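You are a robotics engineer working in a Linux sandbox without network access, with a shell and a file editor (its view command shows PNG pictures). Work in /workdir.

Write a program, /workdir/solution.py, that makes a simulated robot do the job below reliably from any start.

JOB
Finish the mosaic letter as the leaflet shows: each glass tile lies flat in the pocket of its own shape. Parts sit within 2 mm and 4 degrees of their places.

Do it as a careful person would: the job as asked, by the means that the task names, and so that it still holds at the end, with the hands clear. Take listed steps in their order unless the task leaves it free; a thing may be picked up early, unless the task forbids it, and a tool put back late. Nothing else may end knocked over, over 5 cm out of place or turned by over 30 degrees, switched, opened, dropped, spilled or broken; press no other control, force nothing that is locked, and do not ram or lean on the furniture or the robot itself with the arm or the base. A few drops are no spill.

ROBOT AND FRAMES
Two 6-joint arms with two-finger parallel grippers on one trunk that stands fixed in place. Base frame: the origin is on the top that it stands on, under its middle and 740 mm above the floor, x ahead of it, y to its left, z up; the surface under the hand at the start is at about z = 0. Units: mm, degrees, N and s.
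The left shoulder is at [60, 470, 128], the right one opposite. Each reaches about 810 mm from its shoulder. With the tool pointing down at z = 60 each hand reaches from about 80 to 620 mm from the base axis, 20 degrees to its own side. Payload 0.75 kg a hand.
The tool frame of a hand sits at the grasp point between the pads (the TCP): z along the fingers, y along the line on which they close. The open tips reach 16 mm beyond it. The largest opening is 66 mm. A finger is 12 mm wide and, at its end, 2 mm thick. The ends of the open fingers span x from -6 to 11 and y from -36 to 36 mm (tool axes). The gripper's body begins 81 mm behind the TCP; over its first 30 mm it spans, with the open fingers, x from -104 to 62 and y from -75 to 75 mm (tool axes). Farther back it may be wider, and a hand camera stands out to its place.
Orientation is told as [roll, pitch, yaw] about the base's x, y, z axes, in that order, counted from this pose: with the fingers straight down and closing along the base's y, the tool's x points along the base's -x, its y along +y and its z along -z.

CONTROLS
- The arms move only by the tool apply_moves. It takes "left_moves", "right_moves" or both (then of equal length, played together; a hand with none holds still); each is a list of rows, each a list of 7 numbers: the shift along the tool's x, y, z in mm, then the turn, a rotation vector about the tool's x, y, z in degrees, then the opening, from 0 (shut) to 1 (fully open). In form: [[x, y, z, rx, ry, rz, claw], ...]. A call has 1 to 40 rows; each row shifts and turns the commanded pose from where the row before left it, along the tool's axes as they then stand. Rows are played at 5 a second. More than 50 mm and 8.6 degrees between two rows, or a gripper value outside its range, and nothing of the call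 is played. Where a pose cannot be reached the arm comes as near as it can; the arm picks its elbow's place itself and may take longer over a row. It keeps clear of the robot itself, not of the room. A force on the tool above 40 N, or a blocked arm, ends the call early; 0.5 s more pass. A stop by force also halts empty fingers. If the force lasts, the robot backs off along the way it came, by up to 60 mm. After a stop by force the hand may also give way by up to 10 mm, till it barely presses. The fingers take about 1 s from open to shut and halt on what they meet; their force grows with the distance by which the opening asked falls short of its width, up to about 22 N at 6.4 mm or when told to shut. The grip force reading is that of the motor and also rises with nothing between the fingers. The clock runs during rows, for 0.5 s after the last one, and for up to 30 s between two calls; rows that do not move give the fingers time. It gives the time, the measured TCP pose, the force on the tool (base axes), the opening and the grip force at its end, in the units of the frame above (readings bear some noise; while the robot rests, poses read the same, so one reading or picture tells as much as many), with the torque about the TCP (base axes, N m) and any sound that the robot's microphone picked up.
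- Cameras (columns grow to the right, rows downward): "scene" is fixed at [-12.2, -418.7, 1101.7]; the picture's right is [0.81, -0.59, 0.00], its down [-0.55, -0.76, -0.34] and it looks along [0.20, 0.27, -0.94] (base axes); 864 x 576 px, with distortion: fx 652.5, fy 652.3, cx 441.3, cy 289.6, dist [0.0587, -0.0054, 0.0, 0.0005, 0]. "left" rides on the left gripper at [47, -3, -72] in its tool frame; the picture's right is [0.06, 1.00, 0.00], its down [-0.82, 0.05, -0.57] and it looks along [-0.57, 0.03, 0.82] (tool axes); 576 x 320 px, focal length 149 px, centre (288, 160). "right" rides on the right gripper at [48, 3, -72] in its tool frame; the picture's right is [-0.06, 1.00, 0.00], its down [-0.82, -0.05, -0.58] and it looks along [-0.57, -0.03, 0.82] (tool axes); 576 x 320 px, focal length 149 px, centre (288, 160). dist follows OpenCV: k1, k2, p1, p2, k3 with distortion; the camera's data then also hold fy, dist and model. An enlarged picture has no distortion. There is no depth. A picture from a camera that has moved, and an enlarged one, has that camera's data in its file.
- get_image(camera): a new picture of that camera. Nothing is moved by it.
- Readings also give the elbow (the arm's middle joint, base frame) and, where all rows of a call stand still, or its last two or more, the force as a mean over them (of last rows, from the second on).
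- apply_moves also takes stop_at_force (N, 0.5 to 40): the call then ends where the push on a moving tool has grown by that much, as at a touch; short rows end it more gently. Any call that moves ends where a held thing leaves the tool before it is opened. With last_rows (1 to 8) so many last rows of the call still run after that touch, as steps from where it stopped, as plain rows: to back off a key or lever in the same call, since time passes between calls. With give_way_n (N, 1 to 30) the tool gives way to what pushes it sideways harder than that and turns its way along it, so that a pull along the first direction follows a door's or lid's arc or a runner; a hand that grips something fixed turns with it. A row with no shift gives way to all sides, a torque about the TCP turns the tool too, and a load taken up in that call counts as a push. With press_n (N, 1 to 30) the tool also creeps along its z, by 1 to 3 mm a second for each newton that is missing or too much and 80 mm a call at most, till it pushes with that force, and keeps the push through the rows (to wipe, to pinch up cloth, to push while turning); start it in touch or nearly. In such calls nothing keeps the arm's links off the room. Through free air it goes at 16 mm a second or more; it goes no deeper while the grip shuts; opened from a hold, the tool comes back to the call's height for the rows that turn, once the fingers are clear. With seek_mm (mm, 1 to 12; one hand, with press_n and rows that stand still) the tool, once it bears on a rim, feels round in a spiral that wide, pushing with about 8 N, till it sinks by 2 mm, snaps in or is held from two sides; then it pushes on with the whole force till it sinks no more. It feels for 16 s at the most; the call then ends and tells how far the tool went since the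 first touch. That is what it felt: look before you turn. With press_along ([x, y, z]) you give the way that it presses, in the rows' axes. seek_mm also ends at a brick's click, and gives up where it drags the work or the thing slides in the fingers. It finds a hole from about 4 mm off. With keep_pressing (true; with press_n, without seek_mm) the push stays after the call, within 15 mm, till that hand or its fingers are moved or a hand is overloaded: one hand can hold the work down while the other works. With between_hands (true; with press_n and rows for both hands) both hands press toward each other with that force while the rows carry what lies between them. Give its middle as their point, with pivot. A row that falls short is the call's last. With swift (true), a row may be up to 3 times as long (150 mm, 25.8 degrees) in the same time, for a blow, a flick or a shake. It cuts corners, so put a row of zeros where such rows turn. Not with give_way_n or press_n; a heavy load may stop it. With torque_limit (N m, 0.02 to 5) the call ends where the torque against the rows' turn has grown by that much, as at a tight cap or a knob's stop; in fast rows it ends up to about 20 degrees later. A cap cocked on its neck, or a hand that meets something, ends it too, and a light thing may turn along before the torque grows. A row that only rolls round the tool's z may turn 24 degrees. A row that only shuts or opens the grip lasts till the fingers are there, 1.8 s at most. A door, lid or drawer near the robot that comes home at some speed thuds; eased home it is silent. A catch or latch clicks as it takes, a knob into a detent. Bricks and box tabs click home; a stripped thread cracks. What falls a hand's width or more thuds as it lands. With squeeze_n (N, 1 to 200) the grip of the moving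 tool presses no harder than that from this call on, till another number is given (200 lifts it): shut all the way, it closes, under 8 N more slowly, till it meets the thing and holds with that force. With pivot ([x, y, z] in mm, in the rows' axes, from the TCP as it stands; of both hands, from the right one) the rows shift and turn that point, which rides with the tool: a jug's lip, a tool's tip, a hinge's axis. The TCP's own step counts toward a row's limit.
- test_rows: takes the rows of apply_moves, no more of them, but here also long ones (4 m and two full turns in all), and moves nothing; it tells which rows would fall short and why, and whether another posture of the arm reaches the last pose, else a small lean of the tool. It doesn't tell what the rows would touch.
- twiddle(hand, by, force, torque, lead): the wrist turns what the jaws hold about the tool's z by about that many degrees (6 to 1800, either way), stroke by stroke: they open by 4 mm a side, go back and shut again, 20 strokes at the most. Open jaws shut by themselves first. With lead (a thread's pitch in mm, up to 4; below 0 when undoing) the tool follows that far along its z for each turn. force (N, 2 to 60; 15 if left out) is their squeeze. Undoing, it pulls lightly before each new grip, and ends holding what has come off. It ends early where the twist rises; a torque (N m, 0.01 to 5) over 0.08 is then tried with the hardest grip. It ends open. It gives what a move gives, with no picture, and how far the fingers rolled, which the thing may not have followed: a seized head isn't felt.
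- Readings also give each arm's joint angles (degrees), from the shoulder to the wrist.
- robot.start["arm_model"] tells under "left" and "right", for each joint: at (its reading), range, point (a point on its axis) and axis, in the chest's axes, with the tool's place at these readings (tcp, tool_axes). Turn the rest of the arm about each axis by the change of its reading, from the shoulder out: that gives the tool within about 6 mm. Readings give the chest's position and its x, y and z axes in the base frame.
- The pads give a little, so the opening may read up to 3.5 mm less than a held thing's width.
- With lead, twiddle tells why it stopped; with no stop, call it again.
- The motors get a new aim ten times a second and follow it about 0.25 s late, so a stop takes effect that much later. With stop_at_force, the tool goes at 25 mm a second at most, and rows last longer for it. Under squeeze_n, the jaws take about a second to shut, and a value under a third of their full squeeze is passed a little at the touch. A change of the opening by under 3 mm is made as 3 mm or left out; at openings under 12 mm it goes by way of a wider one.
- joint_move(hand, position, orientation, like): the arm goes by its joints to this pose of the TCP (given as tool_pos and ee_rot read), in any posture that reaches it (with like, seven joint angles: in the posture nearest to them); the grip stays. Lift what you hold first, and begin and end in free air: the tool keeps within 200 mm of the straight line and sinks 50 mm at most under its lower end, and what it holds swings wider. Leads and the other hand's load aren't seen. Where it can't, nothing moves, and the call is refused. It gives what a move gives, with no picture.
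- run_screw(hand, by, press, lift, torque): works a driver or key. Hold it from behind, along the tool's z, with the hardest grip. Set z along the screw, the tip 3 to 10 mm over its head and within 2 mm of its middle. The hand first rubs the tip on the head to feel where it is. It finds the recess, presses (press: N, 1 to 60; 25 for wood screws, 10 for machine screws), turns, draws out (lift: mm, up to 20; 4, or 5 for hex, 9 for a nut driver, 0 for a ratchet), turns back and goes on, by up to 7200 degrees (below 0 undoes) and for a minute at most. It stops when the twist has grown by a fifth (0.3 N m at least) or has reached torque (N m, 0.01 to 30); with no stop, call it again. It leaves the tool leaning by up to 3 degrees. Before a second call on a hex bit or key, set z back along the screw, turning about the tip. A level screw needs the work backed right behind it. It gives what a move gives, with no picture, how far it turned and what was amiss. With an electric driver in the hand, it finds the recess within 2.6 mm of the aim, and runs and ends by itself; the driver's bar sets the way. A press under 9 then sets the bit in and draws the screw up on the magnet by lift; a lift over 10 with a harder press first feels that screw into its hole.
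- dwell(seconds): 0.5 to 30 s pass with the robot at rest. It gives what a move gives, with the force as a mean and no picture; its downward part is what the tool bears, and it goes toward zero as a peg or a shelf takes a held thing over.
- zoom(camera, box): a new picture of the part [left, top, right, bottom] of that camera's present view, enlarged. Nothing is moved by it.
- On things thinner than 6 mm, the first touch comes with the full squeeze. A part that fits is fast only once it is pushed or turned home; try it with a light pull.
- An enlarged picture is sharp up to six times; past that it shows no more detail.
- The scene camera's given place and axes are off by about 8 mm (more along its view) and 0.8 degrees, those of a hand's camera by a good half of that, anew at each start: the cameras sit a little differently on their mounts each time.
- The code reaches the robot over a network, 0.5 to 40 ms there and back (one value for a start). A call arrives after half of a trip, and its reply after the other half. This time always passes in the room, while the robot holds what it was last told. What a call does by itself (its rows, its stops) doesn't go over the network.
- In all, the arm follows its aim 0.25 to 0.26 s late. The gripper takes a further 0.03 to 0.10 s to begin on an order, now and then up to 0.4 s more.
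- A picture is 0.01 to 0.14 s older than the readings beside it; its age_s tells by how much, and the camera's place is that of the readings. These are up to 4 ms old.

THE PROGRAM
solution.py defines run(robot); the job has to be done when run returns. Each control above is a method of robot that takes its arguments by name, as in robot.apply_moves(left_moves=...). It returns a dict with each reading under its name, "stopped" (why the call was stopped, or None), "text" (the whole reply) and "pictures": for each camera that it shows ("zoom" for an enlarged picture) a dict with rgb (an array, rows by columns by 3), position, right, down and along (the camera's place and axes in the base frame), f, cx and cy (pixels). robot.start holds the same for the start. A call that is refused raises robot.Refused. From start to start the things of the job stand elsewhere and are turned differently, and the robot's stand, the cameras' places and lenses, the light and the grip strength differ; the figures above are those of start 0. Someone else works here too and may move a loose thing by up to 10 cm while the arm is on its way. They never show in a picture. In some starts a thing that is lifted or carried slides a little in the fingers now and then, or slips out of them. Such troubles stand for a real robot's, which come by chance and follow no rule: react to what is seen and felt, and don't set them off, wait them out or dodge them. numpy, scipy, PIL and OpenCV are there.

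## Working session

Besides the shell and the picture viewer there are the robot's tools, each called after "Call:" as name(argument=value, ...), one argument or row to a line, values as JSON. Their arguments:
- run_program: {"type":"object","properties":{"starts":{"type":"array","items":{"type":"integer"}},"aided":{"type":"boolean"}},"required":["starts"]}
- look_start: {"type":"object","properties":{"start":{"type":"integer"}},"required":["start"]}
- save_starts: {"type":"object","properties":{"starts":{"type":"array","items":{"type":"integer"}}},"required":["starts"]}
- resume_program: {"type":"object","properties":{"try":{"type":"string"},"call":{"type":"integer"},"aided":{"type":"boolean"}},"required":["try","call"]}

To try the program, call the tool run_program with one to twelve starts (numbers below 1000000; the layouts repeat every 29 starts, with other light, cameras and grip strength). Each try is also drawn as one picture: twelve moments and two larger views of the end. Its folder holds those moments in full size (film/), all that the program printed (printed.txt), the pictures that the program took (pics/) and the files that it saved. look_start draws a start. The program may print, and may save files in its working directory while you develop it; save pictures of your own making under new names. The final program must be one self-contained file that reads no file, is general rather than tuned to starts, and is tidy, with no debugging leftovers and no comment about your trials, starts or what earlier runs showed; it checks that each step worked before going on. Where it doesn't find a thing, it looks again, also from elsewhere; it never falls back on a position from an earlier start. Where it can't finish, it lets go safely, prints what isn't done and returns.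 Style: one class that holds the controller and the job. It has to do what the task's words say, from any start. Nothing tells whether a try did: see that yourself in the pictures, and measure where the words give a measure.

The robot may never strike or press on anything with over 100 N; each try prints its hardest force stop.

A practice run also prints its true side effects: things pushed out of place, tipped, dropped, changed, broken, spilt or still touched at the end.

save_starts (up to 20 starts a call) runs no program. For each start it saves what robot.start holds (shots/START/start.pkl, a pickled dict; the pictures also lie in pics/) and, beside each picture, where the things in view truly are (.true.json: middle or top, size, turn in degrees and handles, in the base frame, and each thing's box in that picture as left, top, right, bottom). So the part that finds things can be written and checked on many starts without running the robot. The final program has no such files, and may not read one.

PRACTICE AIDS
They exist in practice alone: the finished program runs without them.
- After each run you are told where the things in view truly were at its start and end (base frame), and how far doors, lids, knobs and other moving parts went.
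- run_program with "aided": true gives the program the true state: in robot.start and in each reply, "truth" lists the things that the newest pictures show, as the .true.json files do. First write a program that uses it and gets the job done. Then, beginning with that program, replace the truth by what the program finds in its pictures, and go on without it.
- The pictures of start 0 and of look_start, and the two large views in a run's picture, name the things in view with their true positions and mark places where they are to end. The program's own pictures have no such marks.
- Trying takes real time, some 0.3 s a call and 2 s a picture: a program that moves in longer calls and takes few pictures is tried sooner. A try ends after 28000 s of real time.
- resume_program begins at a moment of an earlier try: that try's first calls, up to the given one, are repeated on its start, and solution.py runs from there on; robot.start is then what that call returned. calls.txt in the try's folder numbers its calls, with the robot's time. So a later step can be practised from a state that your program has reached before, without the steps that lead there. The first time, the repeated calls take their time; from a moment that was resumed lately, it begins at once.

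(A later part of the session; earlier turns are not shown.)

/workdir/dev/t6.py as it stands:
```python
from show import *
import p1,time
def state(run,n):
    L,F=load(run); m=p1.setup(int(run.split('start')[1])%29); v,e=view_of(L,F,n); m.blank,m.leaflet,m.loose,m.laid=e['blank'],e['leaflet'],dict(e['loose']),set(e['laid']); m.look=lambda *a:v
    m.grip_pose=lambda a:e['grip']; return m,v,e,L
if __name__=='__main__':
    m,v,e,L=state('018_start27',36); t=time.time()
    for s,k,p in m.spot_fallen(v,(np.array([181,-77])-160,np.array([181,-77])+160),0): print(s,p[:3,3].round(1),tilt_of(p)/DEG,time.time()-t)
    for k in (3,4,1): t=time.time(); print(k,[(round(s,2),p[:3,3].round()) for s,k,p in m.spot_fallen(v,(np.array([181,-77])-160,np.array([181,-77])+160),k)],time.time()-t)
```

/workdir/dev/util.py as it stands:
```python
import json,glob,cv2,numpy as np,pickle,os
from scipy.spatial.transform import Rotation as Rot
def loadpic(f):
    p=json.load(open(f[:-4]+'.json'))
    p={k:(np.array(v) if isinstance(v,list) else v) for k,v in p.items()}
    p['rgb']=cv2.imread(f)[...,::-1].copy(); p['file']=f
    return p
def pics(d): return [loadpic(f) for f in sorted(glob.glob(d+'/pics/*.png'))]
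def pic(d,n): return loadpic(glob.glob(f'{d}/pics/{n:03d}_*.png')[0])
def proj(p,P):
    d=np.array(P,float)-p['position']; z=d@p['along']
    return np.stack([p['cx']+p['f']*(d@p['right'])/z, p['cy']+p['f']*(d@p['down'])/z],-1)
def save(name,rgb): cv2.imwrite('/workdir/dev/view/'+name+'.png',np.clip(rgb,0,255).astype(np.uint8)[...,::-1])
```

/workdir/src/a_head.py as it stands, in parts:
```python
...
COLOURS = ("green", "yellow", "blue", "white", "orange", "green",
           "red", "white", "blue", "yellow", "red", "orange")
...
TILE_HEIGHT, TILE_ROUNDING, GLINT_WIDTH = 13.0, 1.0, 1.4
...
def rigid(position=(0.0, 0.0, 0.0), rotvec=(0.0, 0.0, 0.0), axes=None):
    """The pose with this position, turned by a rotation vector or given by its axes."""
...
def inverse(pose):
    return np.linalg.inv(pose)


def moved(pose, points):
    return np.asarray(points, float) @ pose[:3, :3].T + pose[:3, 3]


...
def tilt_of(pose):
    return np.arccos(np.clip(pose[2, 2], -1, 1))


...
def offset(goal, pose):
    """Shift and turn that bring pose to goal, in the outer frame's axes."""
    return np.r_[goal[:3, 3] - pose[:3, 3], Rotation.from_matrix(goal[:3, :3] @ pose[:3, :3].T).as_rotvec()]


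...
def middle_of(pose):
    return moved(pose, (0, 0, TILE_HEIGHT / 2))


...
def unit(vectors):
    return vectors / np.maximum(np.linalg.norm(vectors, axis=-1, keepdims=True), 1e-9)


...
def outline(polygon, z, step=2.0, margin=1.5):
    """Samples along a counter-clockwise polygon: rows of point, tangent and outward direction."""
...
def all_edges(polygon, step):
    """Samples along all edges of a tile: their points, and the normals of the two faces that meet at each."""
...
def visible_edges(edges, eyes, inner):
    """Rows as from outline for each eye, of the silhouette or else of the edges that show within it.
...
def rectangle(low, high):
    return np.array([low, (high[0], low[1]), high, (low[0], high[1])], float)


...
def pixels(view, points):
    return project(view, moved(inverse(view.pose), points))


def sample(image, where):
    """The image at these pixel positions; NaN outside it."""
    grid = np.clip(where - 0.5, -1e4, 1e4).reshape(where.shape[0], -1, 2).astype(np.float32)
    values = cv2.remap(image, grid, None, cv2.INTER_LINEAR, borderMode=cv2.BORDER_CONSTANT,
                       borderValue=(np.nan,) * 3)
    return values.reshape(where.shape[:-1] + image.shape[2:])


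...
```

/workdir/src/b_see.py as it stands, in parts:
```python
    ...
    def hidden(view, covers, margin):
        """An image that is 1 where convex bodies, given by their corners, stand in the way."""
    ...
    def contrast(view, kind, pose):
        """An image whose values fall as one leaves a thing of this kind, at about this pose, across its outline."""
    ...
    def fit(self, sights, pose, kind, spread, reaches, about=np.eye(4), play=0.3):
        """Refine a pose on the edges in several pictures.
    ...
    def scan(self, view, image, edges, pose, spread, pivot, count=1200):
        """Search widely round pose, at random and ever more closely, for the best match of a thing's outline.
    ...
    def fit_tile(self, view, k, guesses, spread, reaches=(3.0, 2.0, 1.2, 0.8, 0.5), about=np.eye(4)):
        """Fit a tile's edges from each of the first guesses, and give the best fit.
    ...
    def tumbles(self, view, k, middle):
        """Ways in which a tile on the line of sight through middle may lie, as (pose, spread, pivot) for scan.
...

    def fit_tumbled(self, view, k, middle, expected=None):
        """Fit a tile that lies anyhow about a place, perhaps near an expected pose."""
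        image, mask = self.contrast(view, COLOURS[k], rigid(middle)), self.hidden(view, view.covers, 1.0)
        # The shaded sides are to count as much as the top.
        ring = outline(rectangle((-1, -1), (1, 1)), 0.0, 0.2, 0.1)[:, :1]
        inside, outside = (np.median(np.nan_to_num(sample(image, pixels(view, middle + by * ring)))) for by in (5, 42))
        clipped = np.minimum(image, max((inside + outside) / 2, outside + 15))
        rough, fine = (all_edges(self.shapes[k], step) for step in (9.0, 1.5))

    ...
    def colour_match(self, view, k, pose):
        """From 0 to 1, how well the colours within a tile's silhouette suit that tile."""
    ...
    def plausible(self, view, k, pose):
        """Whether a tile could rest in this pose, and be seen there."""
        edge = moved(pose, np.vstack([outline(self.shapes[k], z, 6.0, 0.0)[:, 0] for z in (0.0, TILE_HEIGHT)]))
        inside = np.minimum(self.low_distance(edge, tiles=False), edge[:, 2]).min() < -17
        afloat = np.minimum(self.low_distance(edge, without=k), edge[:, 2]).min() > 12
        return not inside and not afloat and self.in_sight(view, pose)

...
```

```bash
cd /workdir && ls dev/src_v3 && cat dev/src_v3/[a-y]_*.py src/z_run.py > solution.py && python3 -m py_compile solution.py && wc -l solution.py && tail -5 solution.py && cat dev/u2.py dev/u1.py dev/u3.py dev/rs.py
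```

```text
a_head.py
b_see.py
c_move.py
d_plan.py
e_job.py
z_run.py
1624 solution.py
              else "All twelve tiles lie flat in their pockets.")


def run(robot):
    Mosaic(robot).run()
from t7 import *
import time
from multiprocessing import Pool
D=pickle.load(open('fallen.pkl','rb'))
# run, tile, picture range, middle, tilt
EP=[('023_start10',0,63,87,(361,57,12),166),('023_start10',0,90,119,(316,268,19),90),('023_start12',2,81,280,(147,-4,12),90),('023_start19',5,114,115,(415,144,6),180),
('023_start19',5,118,154,(381,157,6),180),('023_start19',2,67,75,(306,-195,7),180),('023_start19',2,77,80,(320,-210,13),90),('023_start3',1,58,181,(321,170,37),179),('023_start3',1,184,195,(265,-128,13),90),
('023_start3',1,199,209,(269,-122,13),90),('023_start6',0,54,57,(361,-12,6),180),('023_start6',0,66,66,(464,254,18),90),('023_start6',2,90,94,(118,-53,19),90),('023_start6',8,188,191,(290,-35,25),32),('023_start6',6,162,163,(234,-159,10),17),
('023_start6',3,104,105,(275,71,39),9),('023_start6',7,178,179,(238,-83,38),5),('023_start23',6,102,105,(255,51,36),5),('023_start23',7,116,119,(242,40,43),6),('018_start27',0,36,36,(190,-80,20),48)]
def cases():
    for run,k,a,b,mid,tilt in EP:
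        seen=set()
        for r,n,c,s,p,m in D:
            if r==run and a<=n<=b and c==COLOURS[k] and n not in seen and np.linalg.norm(middle_of(s)[:2]-mid[:2])<(22 if run[1]=='2' else 60): seen.add(n); yield run,k,n,s,np.array(mid),tilt,p,m
def one(c):
    run,k,n,s,mid,tilt,p,old=c; m,v,e,L=state(run,n); m.loose.pop(k,None); t=time.time()
    f=m.fit_tumbled(v,k,middle_of(s)); t=time.time()-t
    good=lambda p:np.linalg.norm((middle_of(p)-mid)*(1,1,.5))<8 and abs(tilt_of(p)/DEG-tilt)<9
    return (run,k,n,good(p),old,good(f.pose),f.support,f.fall,tilt_of(f.pose)/DEG,middle_of(f.pose)-mid,t,[(good(g.pose),float(round(g.support,2)),round(g.fall),round(tilt_of(g.pose)/DEG)) for g in m.fits],f.pose)
if __name__=='__main__':
    C=list(cases()); 
    from collections import Counter
    cnt=Counter(); keep=[]
    for c in C:
        cnt[c[0],c[1],tuple(c[4])]+=1
        if cnt[c[0],c[1],tuple(c[4])]<=int(sys.argv[1]): keep.append(c)
    print(len(C),len(keep))
    cv2.setNumThreads(1)
    with Pool(2) as P: R=P.map(one,keep,1)
    pickle.dump(R,open('u2.pkl','wb'))
    for r in R:
        if not r[5] or r[6]<.8: print(r[0][4:],r[1],'#%d old %d %d new %d %.2f fall %.0f tilt %.0f'%r[2:9],r[9].round(),[g[1:] for g in r[11] if g[0]][:2])
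    print('wrong support',np.sort([r[6] for r in R if not r[5]]).round(2))
    print('old',np.mean([r[3] for r in R]),'new',np.mean([r[5] for r in R]),'time',np.mean([r[10] for r in R]),'support good',np.percentile([r[6] for r in R if r[5]],[5,25,50]))
# collect the pictures of fallen tiles
from show import *
import re
D=[]
for run in sorted(glob.glob('../runs/023_*'))+['../runs/018_start27','../runs/019_start16']:
    run=run.split('/')[-1]; L,F=load(run); looks={l['n']:l for l in L if l['ev']=='look'}
    for l in L:
        if l['ev']=='fit' and l['kind'].startswith('perched'):
            D.append((run,l['n'],l['kind'].split()[1],l['start'],l['pose'],l['m']))
pickle.dump(D,open('fallen.pkl','wb')); print(len(D))
from collections import defaultdict
G=defaultdict(list)
for r,n,c,s,p,m in D:
    if m>=95: G[r,c].append((n,middle_of(p).round().astype(int).tolist(),round(tilt_of(p)/DEG)))
for g,v in G.items(): print(g,' '.join('#%d%s%d'%(n,str(x).replace(' ',''),t) for n,x,t in v))
from t7 import *
R=pickle.load(open('u2.pkl','rb'))
def dr2(m,v,k,p,W=250):
    E=np.vstack([visible_edges(all_edges(m.shapes[k],2.),moved(inverse(p),v.pose[:3,3]),i) for i in (0,1)]); E=E[np.abs(E[:,2]).sum(1)>0]; P=pixels(v,moved(p,E[:,0])); c=(P.min(0)+P.max(0))/2; z=W/2/(np.ptp(P,axis=0).max()*.75)
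    M=np.array([[z,0,W/2-c[0]*z],[0,z,W/2-c[1]*z]]); w=lambda im:cv2.warpAffine(im,M,(W,W),flags=cv2.INTER_CUBIC)
    raw=w(v.image[...,::-1].astype(np.uint8)); con=Mosaic.contrast(v,COLOURS[k],p); con=w(cv2.cvtColor(cv2.normalize(con,None,0,255,cv2.NORM_MINMAX).astype(np.uint8),cv2.COLOR_GRAY2BGR))
    for q in (P-.5)@M[:,:2].T+M[:,2]: cv2.circle(con,(int(q[0]*4),int(q[1]*4)),4,(255,0,255),-1,cv2.LINE_AA,2)
    cv2.putText(raw,'#%d'%v.n,(4,16),0,.5,(0,255,255),1)
    return [raw,con]
if __name__=='__main__':
    ims=[]
    for a in sys.argv[1:]:
        s,n=a.split(':'); r=[r for r in R if r[0].endswith('start'+s) and r[2]==int(n)][0]; m,v,e,L=state(r[0],r[2]); ims+=dr2(m,v,r[1],r[-1])
    sheet(ims,'view/s.png',6,250)
from t7 import *
def at(run,t):
    """state at robot time t"""
    L,F=load(run); m=p1.setup(int(run.split('start')[1])%29); A=pickle.load(open(f'../runs/{run}/arms.pkl','rb'))
    for a,b in zip(m.arms,A): vars(a).update(b); a.load=None
    Q={}; 
    for l in L:
        if l['ev']=='play':
            if l['t']>t+.6: break
            Q[l['arm']]=l
        if l['ev']=='look': e=l
    m.blank,m.leaflet,m.loose,m.laid=e['blank'],e['leaflet'],dict(e['loose']),set(e['laid'])
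    m.joints=lambda a:Q[a.name]['q']; m.opening=lambda a:max(Q[a.name]['gap'],40)
    for a in m.arms:
        if a.name in Q: a.aim=Q[a.name]['aims'][-1]; a.gap=Q[a.name]['gap']
    m.park=lambda a:None
    return m,e,L
def why(m,arm,goal):
    cl=m.clearance
    def c(g,*a,**k):
        r=cl(g,*a,**k); print('  ',len(g),r.round(1),[int(np.argmin([cl([x],*a,**k)[i] for x in g])) for i in range(3)]); return r
    m.clearance=c; end=m.solve(arm,goal); print('q',(m.joints(arm)/DEG).round(),None if end is None else (end/DEG).round(),m.grip_pose(arm)[:3,3].round(),goal[:3,3].round())
    if end is not None: print(m.route(arm,end) is not None)
    m.clearance=cl
if __name__=='__main__':
  for run,t,side,k,lean in [('019_start1',444,0,9,12),('019_start0',266,0,5,0),('019_start27',169,1,2,12)]:
    m,e,L=at(run,t); arm=m.arms[side]; i=[j for j,l in enumerate(L) if l is e][0]; f=[l for l in L[i:i+4] if l['ev']=='fit' and l['n']==e['n']][-1]
    arm.load=SimpleNamespace(tile=k,pose=inverse(e['grip'])@f['pose']); del m.loose[k]
    why(m,arm,raised(m.blank@m.seats[k],21)@inverse(arm.load.pose))
```

Call:
run_program(
  starts=[1004,1013,1021,1030],
)

```text
start 1004: the program ran to its end; ended at 514 s after 400 calls; force stops 0; side effects: none; picture: runs/024_start1004/film.png
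truly, at the start (base frame, mm): glass tile middle [168.0, -58.0, 7.0], turned -159.0 degrees; glass tile middle [388.0, 533.0, 7.0], turned -67.0 degrees; glass tile middle [229.0, -148.0, 7.0], turned -54.0 degrees; glass tile middle [301.0, 318.0, 7.0], turned 68.0 degrees; glass tile middle [295.0, -216.0, 7.0], turned 93.0 degrees; glass tile middle [56.0, 239.0, 7.0], turned 40.0 degrees; glass tile middle [328.0, -120.0, 7.0], turned -49.0 degrees; glass tile middle [9.0, -102.0, 7.0], turned -141.0 degrees; glass tile middle [219.0, 338.0, 7.0], turned 15.0 degrees; glass tile middle [218.0, 502.0, 7.0], turned -27.0 degrees; glass tile middle [339.0, 614.0, 7.0], turned 115.0 degrees; glass tile middle [280.0, -42.0, 7.0], turned -13.0 degrees; mosaic letter blank middle [252.0, 140.0, 16.0], turned -90.0 degrees; leaflet middle [533.0, 123.0, 133.0], turned -89.0 degrees; glue bottle middle [550.0, 710.0, 88.0], turned -80.0 degrees
truly, at the end (base frame, mm): glass tile middle [330.0, 224.0, 33.0], turned -90.0 degrees; glass tile middle [296.0, 225.0, 33.0], turned -89.0 degrees; glass tile middle [258.0, 224.0, 33.0], turned -90.0 degrees; glass tile middle [218.0, 219.0, 33.0], turned -90.0 degrees; glass tile middle [190.0, 195.0, 33.0], turned -90.0 degrees; glass tile middle [174.0, 168.0, 33.0], turned -90.0 degrees; glass tile middle [173.0, 133.0, 33.0], turned -90.0 degrees; glass tile middle [182.0, 89.0, 33.0], turned -90.0 degrees; glass tile middle [220.0, 66.0, 33.0], turned -90.0 degrees; glass tile middle [268.0, 57.0, 33.0], turned -89.0 degrees; glass tile middle [305.0, 57.0, 33.0], turned -90.0 degrees; glass tile middle [336.0, 56.0, 33.0], turned -90.0 degrees; masking tape middle [550.0, -430.0, 13.0], turned -40.0 degrees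; mosaic letter blank middle [252.0, 140.0, 16.0], turned -90.0 degrees; glue bottle middle [550.0, 710.0, 88.0], turned -80.0 degrees; leaflet middle [533.0, 123.0, 133.0], turned -89.0 degrees
All twelve tiles lie flat in their pockets.

start 1013: the program ran to its end; ended at 538 s after 501 calls; force stops 0; side effects: none; picture: runs/024_start1013/film.png
truly, at the start (base frame, mm): glass tile middle [341.0, -177.0, 7.0], turned -53.0 degrees; glass tile middle [293.0, 417.0, 7.0], turned 1.0 degrees; glass tile middle [274.0, -262.0, 7.0], turned -74.0 degrees; glass tile middle [134.0, 320.0, 7.0], turned 102.0 degrees; glass tile middle [426.0, -266.0, 7.0], turned 95.0 degrees; glass tile middle [190.0, 469.0, 7.0], turned -65.0 degrees; glass tile middle [184.0, -394.0, 7.0], turned 139.0 degrees; glass tile middle [238.0, -186.0, 7.0], turned -12.0 degrees; glass tile middle [373.0, 195.0, 7.0], turned -117.0 degrees; glass tile middle [380.0, 310.0, 7.0], turned 85.0 degrees; glass tile middle [152.0, 140.0, 7.0], turned 16.0 degrees; glass tile middle [123.0, -192.0, 7.0], turned -9.0 degrees; leaflet middle [551.0, 68.0, 133.0], turned -88.0 degrees; mosaic letter blank middle [302.0, -10.0, 16.0], turned -90.0 degrees
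truly, at the end (base frame, mm): glass tile middle [379.0, 74.0, 33.0], turned -90.0 degrees; glass tile middle [345.0, 74.0, 33.0], turned -90.0 degrees; glass tile middle [308.0, 73.0, 33.0], turned -90.0 degrees; glass tile middle [268.0, 69.0, 33.0], turned -90.0 degrees; glass tile middle [240.0, 43.0, 33.0], turned -90.0 degrees; glass tile middle [224.0, 17.0, 33.0], turned -90.0 degrees; glass tile middle [223.0, -17.0, 33.0], turned -90.0 degrees; glass tile middle [233.0, -62.0, 33.0], turned -90.0 degrees; glass tile middle [269.0, -86.0, 33.0], turned -90.0 degrees; glass tile middle [318.0, -94.0, 33.0], turned -90.0 degrees; glass tile middle [355.0, -95.0, 33.0], turned -90.0 degrees; glass tile middle [386.0, -94.0, 33.0], turned -90.0 degrees; glue bottle middle [600.0, 560.0, 88.0], turned -80.0 degrees; masking tape middle [600.0, -580.0, 13.0], turned -40.0 degrees
All twelve tiles lie flat in their pockets.

start 1021: the program ran to its end; ended at 614 s after 512 calls; force stops 0; side effects: none; picture: runs/024_start1021/film.png
truly, at the start (base frame, mm): glass tile middle [479.0, -351.0, 7.0], turned 29.0 degrees; glass tile middle [319.0, 389.0, 7.0], turned 70.0 degrees; glass tile middle [422.0, -223.0, 7.0], turned 24.0 degrees; glass tile middle [348.0, 203.0, 7.0], turned 147.0 degrees; glass tile middle [315.0, -193.0, 7.0], turned 54.0 degrees; glass tile middle [149.0, 163.0, 7.0], turned -130.0 degrees; glass tile middle [231.0, -238.0, 7.0], turned -97.0 degrees; glass tile middle [158.0, -356.0, 7.0], turned -51.0 degrees; glass tile middle [255.0, 226.0, 7.0], turned 79.0 degrees; glass tile middle [162.0, 344.0, 7.0], turned -138.0 degrees; glass tile middle [241.0, 307.0, 7.0], turned 120.0 degrees;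 glass tile middle [396.0, -402.0, 7.0], turned -169.0 degrees; mosaic letter blank middle [302.0, -10.0, 16.0], turned -90.0 degrees; leaflet middle [577.0, -54.0, 133.0], turned -92.0 degrees
truly, at the end (base frame, mm): glass tile middle [378.0, 74.0, 33.0], turned -90.0 degrees; glass tile middle [346.0, 74.0, 33.0], turned -90.0 degrees; glass tile middle [307.0, 73.0, 33.0], turned -90.0 degrees; glass tile middle [267.0, 68.0, 33.0], turned -90.0 degrees; glass tile middle [240.0, 44.0, 33.0], turned -90.0 degrees; glass tile middle [224.0, 16.0, 33.0], turned -89.0 degrees; glass tile middle [222.0, -18.0, 33.0], turned -90.0 degrees; glass tile middle [233.0, -62.0, 33.0], turned -90.0 degrees; glass tile middle [270.0, -86.0, 33.0], turned -89.0 degrees; glass tile middle [318.0, -95.0, 33.0], turned -90.0 degrees; glass tile middle [356.0, -95.0, 33.0], turned -90.0 degrees; glass tile middle [386.0, -95.0, 33.0], turned -90.0 degrees; glue bottle middle [600.0, 560.0, 88.0], turned -80.0 degrees; masking tape middle [600.0, -580.0, 13.0], turned -40.0 degrees
All twelve tiles lie flat in their pockets.

start 1030: the program ran to its end; ended at 606 s after 491 calls; force stops 0; side effects: none; picture: runs/024_start1030/film.png
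truly, at the start (base frame, mm): glass tile middle [275.0, -270.0, 7.0], turned 75.0 degrees; glass tile middle [323.0, 444.0, 7.0], turned 51.0 degrees; glass tile middle [510.0, -317.0, 7.0], turned -11.0 degrees; glass tile middle [442.0, 269.0, 7.0], turned -34.0 degrees; glass tile middle [248.0, -384.0, 7.0], turned 21.0 degrees; glass tile middle [328.0, 251.0, 7.0], turned -6.0 degrees; glass tile middle [387.0, -184.0, 7.0], turned 125.0 degrees; glass tile middle [121.0, -318.0, 7.0], turned 146.0 degrees; glass tile middle [255.0, 224.0, 7.0], turned 10.0 degrees; glass tile middle [154.0, 370.0, 7.0], turned 132.0 degrees; glass tile middle [230.0, 323.0, 7.0], turned -162.0 degrees; glass tile middle [306.0, -164.0, 7.0], turned 22.0 degrees; mosaic letter blank middle [302.0, 40.0, 16.0], turned -90.0 degrees; leaflet middle [549.0, -6.0, 133.0], turned -93.0 degrees
truly, at the end (base frame, mm): glass tile middle [380.0, 124.0, 33.0], turned -91.0 degrees; glass tile middle [346.0, 124.0, 33.0], turned -90.0 degrees; glass tile middle [308.0, 124.0, 33.0], turned -90.0 degrees; glass tile middle [268.0, 118.0, 33.0], turned -90.0 degrees; glass tile middle [240.0, 94.0, 33.0], turned -90.0 degrees; glass tile middle [225.0, 68.0, 33.0], turned -90.0 degrees; glass tile middle [223.0, 33.0, 33.0], turned -90.0 degrees; glass tile middle [233.0, -11.0, 33.0], turned -90.0 degrees; glass tile middle [271.0, -36.0, 33.0], turned -90.0 degrees; glass tile middle [319.0, -44.0, 33.0], turned -90.0 degrees; glass tile middle [355.0, -44.0, 33.0], turned -90.0 degrees; glass tile middle [386.0, -45.0, 33.0], turned -90.0 degrees; masking tape middle [600.0, -530.0, 13.0], turned -40.0 degrees; glue bottle middle [600.0, 610.0, 88.0], turned -80.0 degrees
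All twelve tiles lie flat in their pockets.
```

View /workdir/runs/024_start1021/film.png

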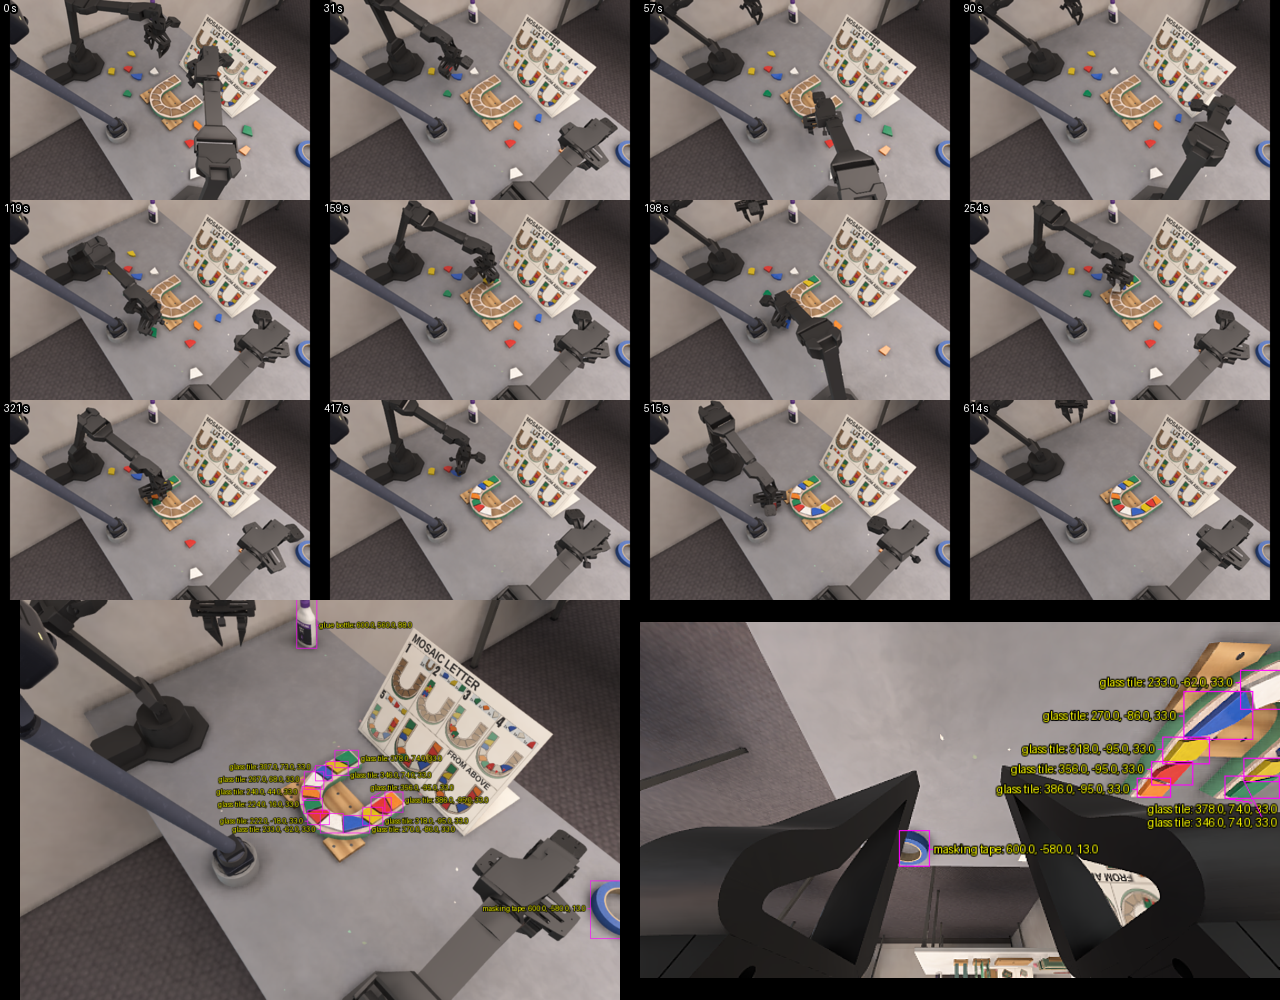

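```bash
cd /workdir && cp solution.py dev/fallback_v3.py && cat dev/t7.py dev/show.py dev/st.py && sed -n '/def fit_perched/,/def colour_match/p;/^def tumbled/,/^def /p' dev/src_v3/*.py
```

```text
from t6 import *
def dr(m,v,k,p,h=.75):
    E=m.tile_edges(k,v,p); E=E[np.abs(E[:,2]).sum(1)>0]; P=pixels(v,moved(p,E[:,0])); c=(P.min(0)+P.max(0))/2; z=190/(np.ptp(P,axis=0).max()*h)
    M=np.array([[z,0,190-c[0]*z],[0,z,190-c[1]*z]]); w=lambda im:cv2.warpAffine(im,M,(380,380),flags=cv2.INTER_CUBIC)
    raw=w(v.image[...,::-1].astype(np.uint8)); con=Mosaic.contrast(v,COLOURS[k],p); con=w(cv2.cvtColor(cv2.normalize(con,None,0,255,cv2.NORM_MINMAX).astype(np.uint8),cv2.COLOR_GRAY2BGR))
    for q in (P-.5)@M[:,:2].T+M[:,2]: cv2.circle(con,(int(q[0]*4),int(q[1]*4)),4,(255,0,255),-1,cv2.LINE_AA,2)
    return [raw,con]
if __name__=='__main__':
  m,v,e,L=state('018_start27',36); ims=[]
  for i in range(8):
    R=m.spot_fallen(v,(np.array([181,-77])-160,np.array([181,-77])+160),0); s,k,p=max(R,key=lambda r:r[0]); f=m.fit_tile(v,0,[p],(1,1,1,.01,.01,.01),(.5,))
    print(s,moved(p,(0,0,6.5)).round(1),tilt_of(p)/DEG,f.support,f.seen,m.colour_match(v,0,p)); ims+=dr(m,v,0,p)
  sheet(ims,'view/s.png',4,380)
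import sys; sys.path.insert(0,'/workdir/dev')
from util import *; from core import *; from sheet import sheet
def load(run):
    d=sorted(glob.glob(f'/workdir/runs/{run}'))[-1]; L=pickle.load(open(d+'/log.pkl','rb')); F=sorted(glob.glob(d+'/pics/*zoom.png'),key=lambda f:int(os.path.basename(f).split('_')[0])); return L,F
def view_of(L,F,n):
    e=[l for l in L if l['ev']=='look' and l['n']==n][0]; p=loadpic(F[n]); v=Mosaic.make_view(p); v.pose=e['pose']; v.covers=list(e['covers']); v.n=n; return v,e
def draw(L,F,n,W=760,marks=True):
    v,e=view_of(L,F,n); z=W/v.image.shape[1]; im=cv2.resize(v.image[...,::-1].astype(np.uint8),None,fx=z,fy=z,interpolation=cv2.INTER_CUBIC)
    fits=[l for l in L if l['ev']=='fit' and l['n']==n and l['edges'] is not None]
    for l in fits if marks else []:
        for p in pixels(v,moved(l['pose'],l['edges'][:,0]))*z-.5:
            if np.abs(p).max()<5000: cv2.circle(im,(int(p[0]*4),int(p[1]*4)),4,(255,0,255) if l['kind']!='pocket' else (255,255,0),-1,cv2.LINE_AA,2)
    cv2.putText(im,'#%d %s '%(n,e['cam'])+' '.join('%d/%d'%(l['m'],l['v']) for l in fits[:4]),(4,16),0,.5,(0,255,255),1)
    return im
if __name__=='__main__':
    cols=int(sys.argv[1]); W=1520//cols; ims=[]
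    for a in sys.argv[2:]:
        if '_' in a: L,F=load(a)
        else: ims.append(draw(L,F,int(a.rstrip('r')),W,not a.endswith('r')))
    sheet(ims,'/workdir/dev/view/s.png',cols,W)
import sys,glob,re,numpy as np
Z=[];low=[];nn=[];S=[];loads=[]
for d in sorted(sum([glob.glob('/workdir/runs/%s_start*'%a) for a in sys.argv[1:]],[])):
    seq=''; prev=None
    for l in open(d+'/log.txt'):
        if 'LOWER' in l:
            v=[float(x) for x in l.split('[')[1].split(']')[0].split()]; low.append(v[2]); seq+='+' if v[2]<2.2 else '-'; nn.append(prev)
        if 'steer' in l: m=re.search(r'-> (\d+) (\w+)',l); prev=(int(m[1]),m[2]=='True')
        if 'SEATED' in l:
            m=re.search(r'SEATED (\d+) (\w+) s([\d.]+) z (\S+)\.\.(\S+) xy (\S+)',l); r=[float(m[i]) for i in(3,4,5,6)]; S.append(r)
            if m[2]!='True' or r[0]<.7 or max(-r[1],r[2])>1.8 or r[3]>2.2 or 'noseat' in l: print('   ',d[14:],l.strip())
    print(d[14:],seq,[l.strip() for l in open(d+'/log.txt') if ' END ' in l])
low=np.array(low); S=np.array(S); nn=np.array(nn)
print('plunges',len(low),'ok %.2f'%(low<2.2).mean(),'nudges %.1f'%nn[:,0].mean(),'arrived %.2f'%nn[:,1].mean(),'ok|arrived %.2f'%(low<2.2)[nn[:,1]>0].mean(),np.histogram(low,np.arange(-3,5.1,.5))[0])
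print('seated pct 1/10/50/90/99',np.percentile(S,[1,10,50,90,99],axis=0).T.round(2).tolist())
def tumbled(middle):
    """Poses of a tile with its middle at this place, either face up and turned every way."""
    return [flat_pose(*middle, yaw) @ rigid(rotvec=(over, 0, 0)) @ rigid((0, 0, -TILE_HEIGHT / 2))
            for over in (0, np.pi) for yaw in np.arange(10) * 36 * DEG]


def middle_of(pose):
    def fit_perched(self, view, k, guesses):
        """Fit a tile that may lean on something, at any tilt and height, from each of these guesses."""
        image, middle = self.contrast(view, COLOURS[k], guesses[0]), rigid((0, 0, TILE_HEIGHT / 2))
        edges = np.array([outline(self.shapes[k], z, 6.0, 3.0) for z in (0.5, TILE_HEIGHT - 0.5)])
        # The shaded sides are to count as much as the top.
        inside, outside = (np.median(np.nan_to_num(sample(image, pixels(view, moved(guesses[0], edges[:, :, 0] * by)))))
                           for by in ((0.3, 0.3, 1), (2, 2, 1)))
        image = np.minimum(image, max((inside + outside) / 2, outside + 15))
        fits = []
        for guess in guesses:
            ray = unit(view.pose[:3, 3] - middle_of(guess))
            pivot = rigid(middle_of(guess), np.cross((0, 0, 1), ray))
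            pose = self.scan(view, image, edges, guess, (3, 3, 10, 0.5, 0.5, 0.25), pivot)
            found = self.fit_tile(view, k, [pose], (10, 10, 10, 0.3, 0.3, 0.3), about=middle)
            found.merit += self.plausible(view, k, found.pose)
            fits.append(found)
            if found.support > 0.96 and found.merit > 2:
                break
        return max(fits, key=lambda found: found.merit)

    def colour_match(self, view, k, pose):
```

```bash
cd /workdir && python3 - <<'E'
import re
p='src/b_see.py'; s=open(p).read()
a=s.index("    def fit_tumbled(self"); b=s.index("    def colour_match(self")
new='''    def fit_any_side(self, view, k, pose, spread, pivot):
        """Fit a tile's edges from whichever side it is seen; spread is about pivot."""
        edges, mask = all_edges(self.shapes[k], 1.5), self.hidden(view, view.covers, 1.0)

        def shown(inner):
            return lambda pose: visible_edges(edges, moved(inverse(pose), view.pose[:3, 3]), inner)

        sights = [(view, self.contrast(view, COLOURS[k], pose), mask, shown(False)),
                  (view, view.image, mask, shown(True))]
        found = self.fit(sights, pose, COLOURS[k], spread, (2.0, 1.2, 0.8, 0.8), inverse(pose) @ pivot, 0.6)
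        found.seen = found.in_view.sum() / sum(shown(inner)(found.pose)[:, 2].any(axis=1).sum() for inner in (0, 1))
        if face_on(view, found.pose):
            finer = self.fit_tile(view, k, [pose, found.pose], (10, 10, 10, 0.3, 0.3, 0.3), about=TILE_MIDDLE)
            return max(finer, found, key=lambda fit: fit.support)
        return found

    def fit_tumbled(self, view, k, middle):
        """Fit a tile that lies anyhow about a place."""
        image, edges = self.contrast(view, COLOURS[k], rigid(middle)), all_edges(self.shapes[k], 9.0)
        # The shaded sides are to count as much as the top.
        ring = outline(rectangle((-1, -1), (1, 1)), 0.0, 0.2, 0.1)[:, :1]
        inside, outside = (np.median(np.nan_to_num(sample(image, pixels(view, middle + by * ring)))) for by in (5, 42))
        image = np.minimum(image, max((inside + outside) / 2, outside + 15))

        def search(pose, spread, pivot, count):
            return self.scan(view, image, lambda eyes: visible_edges(edges, eyes, False), pose, spread, pivot, count)

        tries = [(*search(*tumble, 300), *tumble[1:]) for tumble in self.tumbles(view, k, middle)]
        fits = []
        for pose, _, spread, pivot in sorted(tries, key=lambda found: -found[1]):
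            if len(fits) < 8 and all(np.linalg.norm(offset(pose, found.pose)[3:]) > 0.2 for found in fits):
                pivot = rigid(middle_of(pose), axes=pivot[:3, :3])
                pose, fall = search(pose, np.multiply(spread, 0.5), pivot, 600)
                fits.append(self.fit_any_side(view, k, pose, spread, pivot))
                fits[-1].fall = fall
        most = max(1, *(found.fall for found in fits))
        self.fits = fits
        return max(fits, key=lambda found: found.support + found.fall / most * FALLW + self.plausible(view, k, found.pose)
                   - 0.03 * tilt_of(found.pose))

'''
open(p,'w').write(s[:a]+new+s[b:])
p='src/a_head.py'; s=open(p).read()
s=s.replace('''def middle_of(pose):
    return moved(pose, (0, 0, TILE_HEIGHT / 2))
''','''def middle_of(pose):
    return moved(pose, (0, 0, TILE_HEIGHT / 2))


def face_on(view, pose):
    """Whether a picture shows a tile in this pose by one of its faces, not edge on."""
    return abs(unit(view.pose[:3, 3] - middle_of(pose)) @ pose[:3, 2]) > 0.5


TILE_MIDDLE = rigid((0, 0, TILE_HEIGHT / 2))
FALLW = 1.0
''')
open(p,'w').write(s)
E
bash dev/build.sh >/dev/null; cd dev; cat t6.py | head -20; export OMP_NUM_THREADS=1; time python3 u2.py 6
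```

```text
from show import *
import p1,time
def state(run,n):
    L,F=load(run); m=p1.setup(int(run.split('start')[1])%29); v,e=view_of(L,F,n); m.blank,m.leaflet,m.loose,m.laid=e['blank'],e['leaflet'],dict(e['loose']),set(e['laid']); m.look=lambda *a:v
    m.grip_pose=lambda a:e['grip']; return m,v,e,L
if __name__=='__main__':
    m,v,e,L=state('018_start27',36); t=time.time()
    for s,k,p in m.spot_fallen(v,(np.array([181,-77])-160,np.array([181,-77])+160),0): print(s,p[:3,3].round(1),tilt_of(p)/DEG,time.time()-t)
    for k in (3,4,1): t=time.time(); print(k,[(round(s,2),p[:3,3].round()) for s,k,p in m.spot_fallen(v,(np.array([181,-77])-160,np.array([181,-77])+160),k)],time.time()-t)
153 61
start10 0 #90 old 0 50 new 1 0.53 fall 22 tilt 87 [-0.  0. -1.] [(0.53, 22, 87), (0.46, 19, 88)]
start10 0 #94 old 0 40 new 1 0.63 fall 24 tilt 83 [-5. -1. -2.] [(0.63, 24, 83), (0.55, 14, 90)]
start10 0 #95 old 0 40 new 1 0.78 fall 11 tilt 90 [-2.  1. -1.] [(0.31, 8, 91), (0.4, 11, 89)]
start10 0 #97 old 1 86 new 1 0.75 fall 15 tilt 90 [0. 1. 1.] [(0.75, 15, 90), (0.47, 11, 91)]
start10 0 #100 old 1 93 new 1 0.77 fall 14 tilt 89 [-1.  2. -2.] [(0.77, 14, 89), (0.54, 10, 91)]
start10 0 #104 old 0 55 new 1 0.66 fall 25 tilt 82 [-5. -2.  0.] [(0.8, 19, 90), (0.36, 18, 89)]
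start12 2 #81 old 0 47 new 1 0.68 fall 14 tilt 88 [-0.  0.  2.] [(0.62, 14, 88), (0.68, 14, 88)]
start12 2 #93 old 0 46 new 1 0.72 fall 19 tilt 89 [-0.  1.  5.] [(0.72, 19, 89), (0.49, 14, 88)]
start12 2 #117 old 0 92 new 0 0.93 fall 28 tilt 159 [-1. -1.  0.] []
start3 1 #79 old 0 63 new 0 0.33 fall 26 tilt 90 [ 1.  8. 23.] []
start3 1 #83 old 0 68 new 0 0.46 fall 17 tilt 99 [-0. -5. -2.] []
start3 1 #98 old 0 43 new 0 0.35 fall 25 tilt 1 [  0.   5. -15.] []
start6 2 #93 old 1 98 new 1 0.76 fall 27 tilt 89 [ 2. -1.  3.] [(0.76, 27, 89), (0.37, 13, 92)]
start6 3 #104 old 1 96 new 0 0.66 fall 26 tilt 24 [-3. -2.  6.] []
wrong support [0.33 0.35 0.46 0.66 0.93]
old 0.6721311475409836 new 0.9180327868852459 time 3.1101538040598884 support good [0.67359059 0.88950216 0.97133152]
real	1m36.954s
user	3m9.494s
sys	0m0.892s
```

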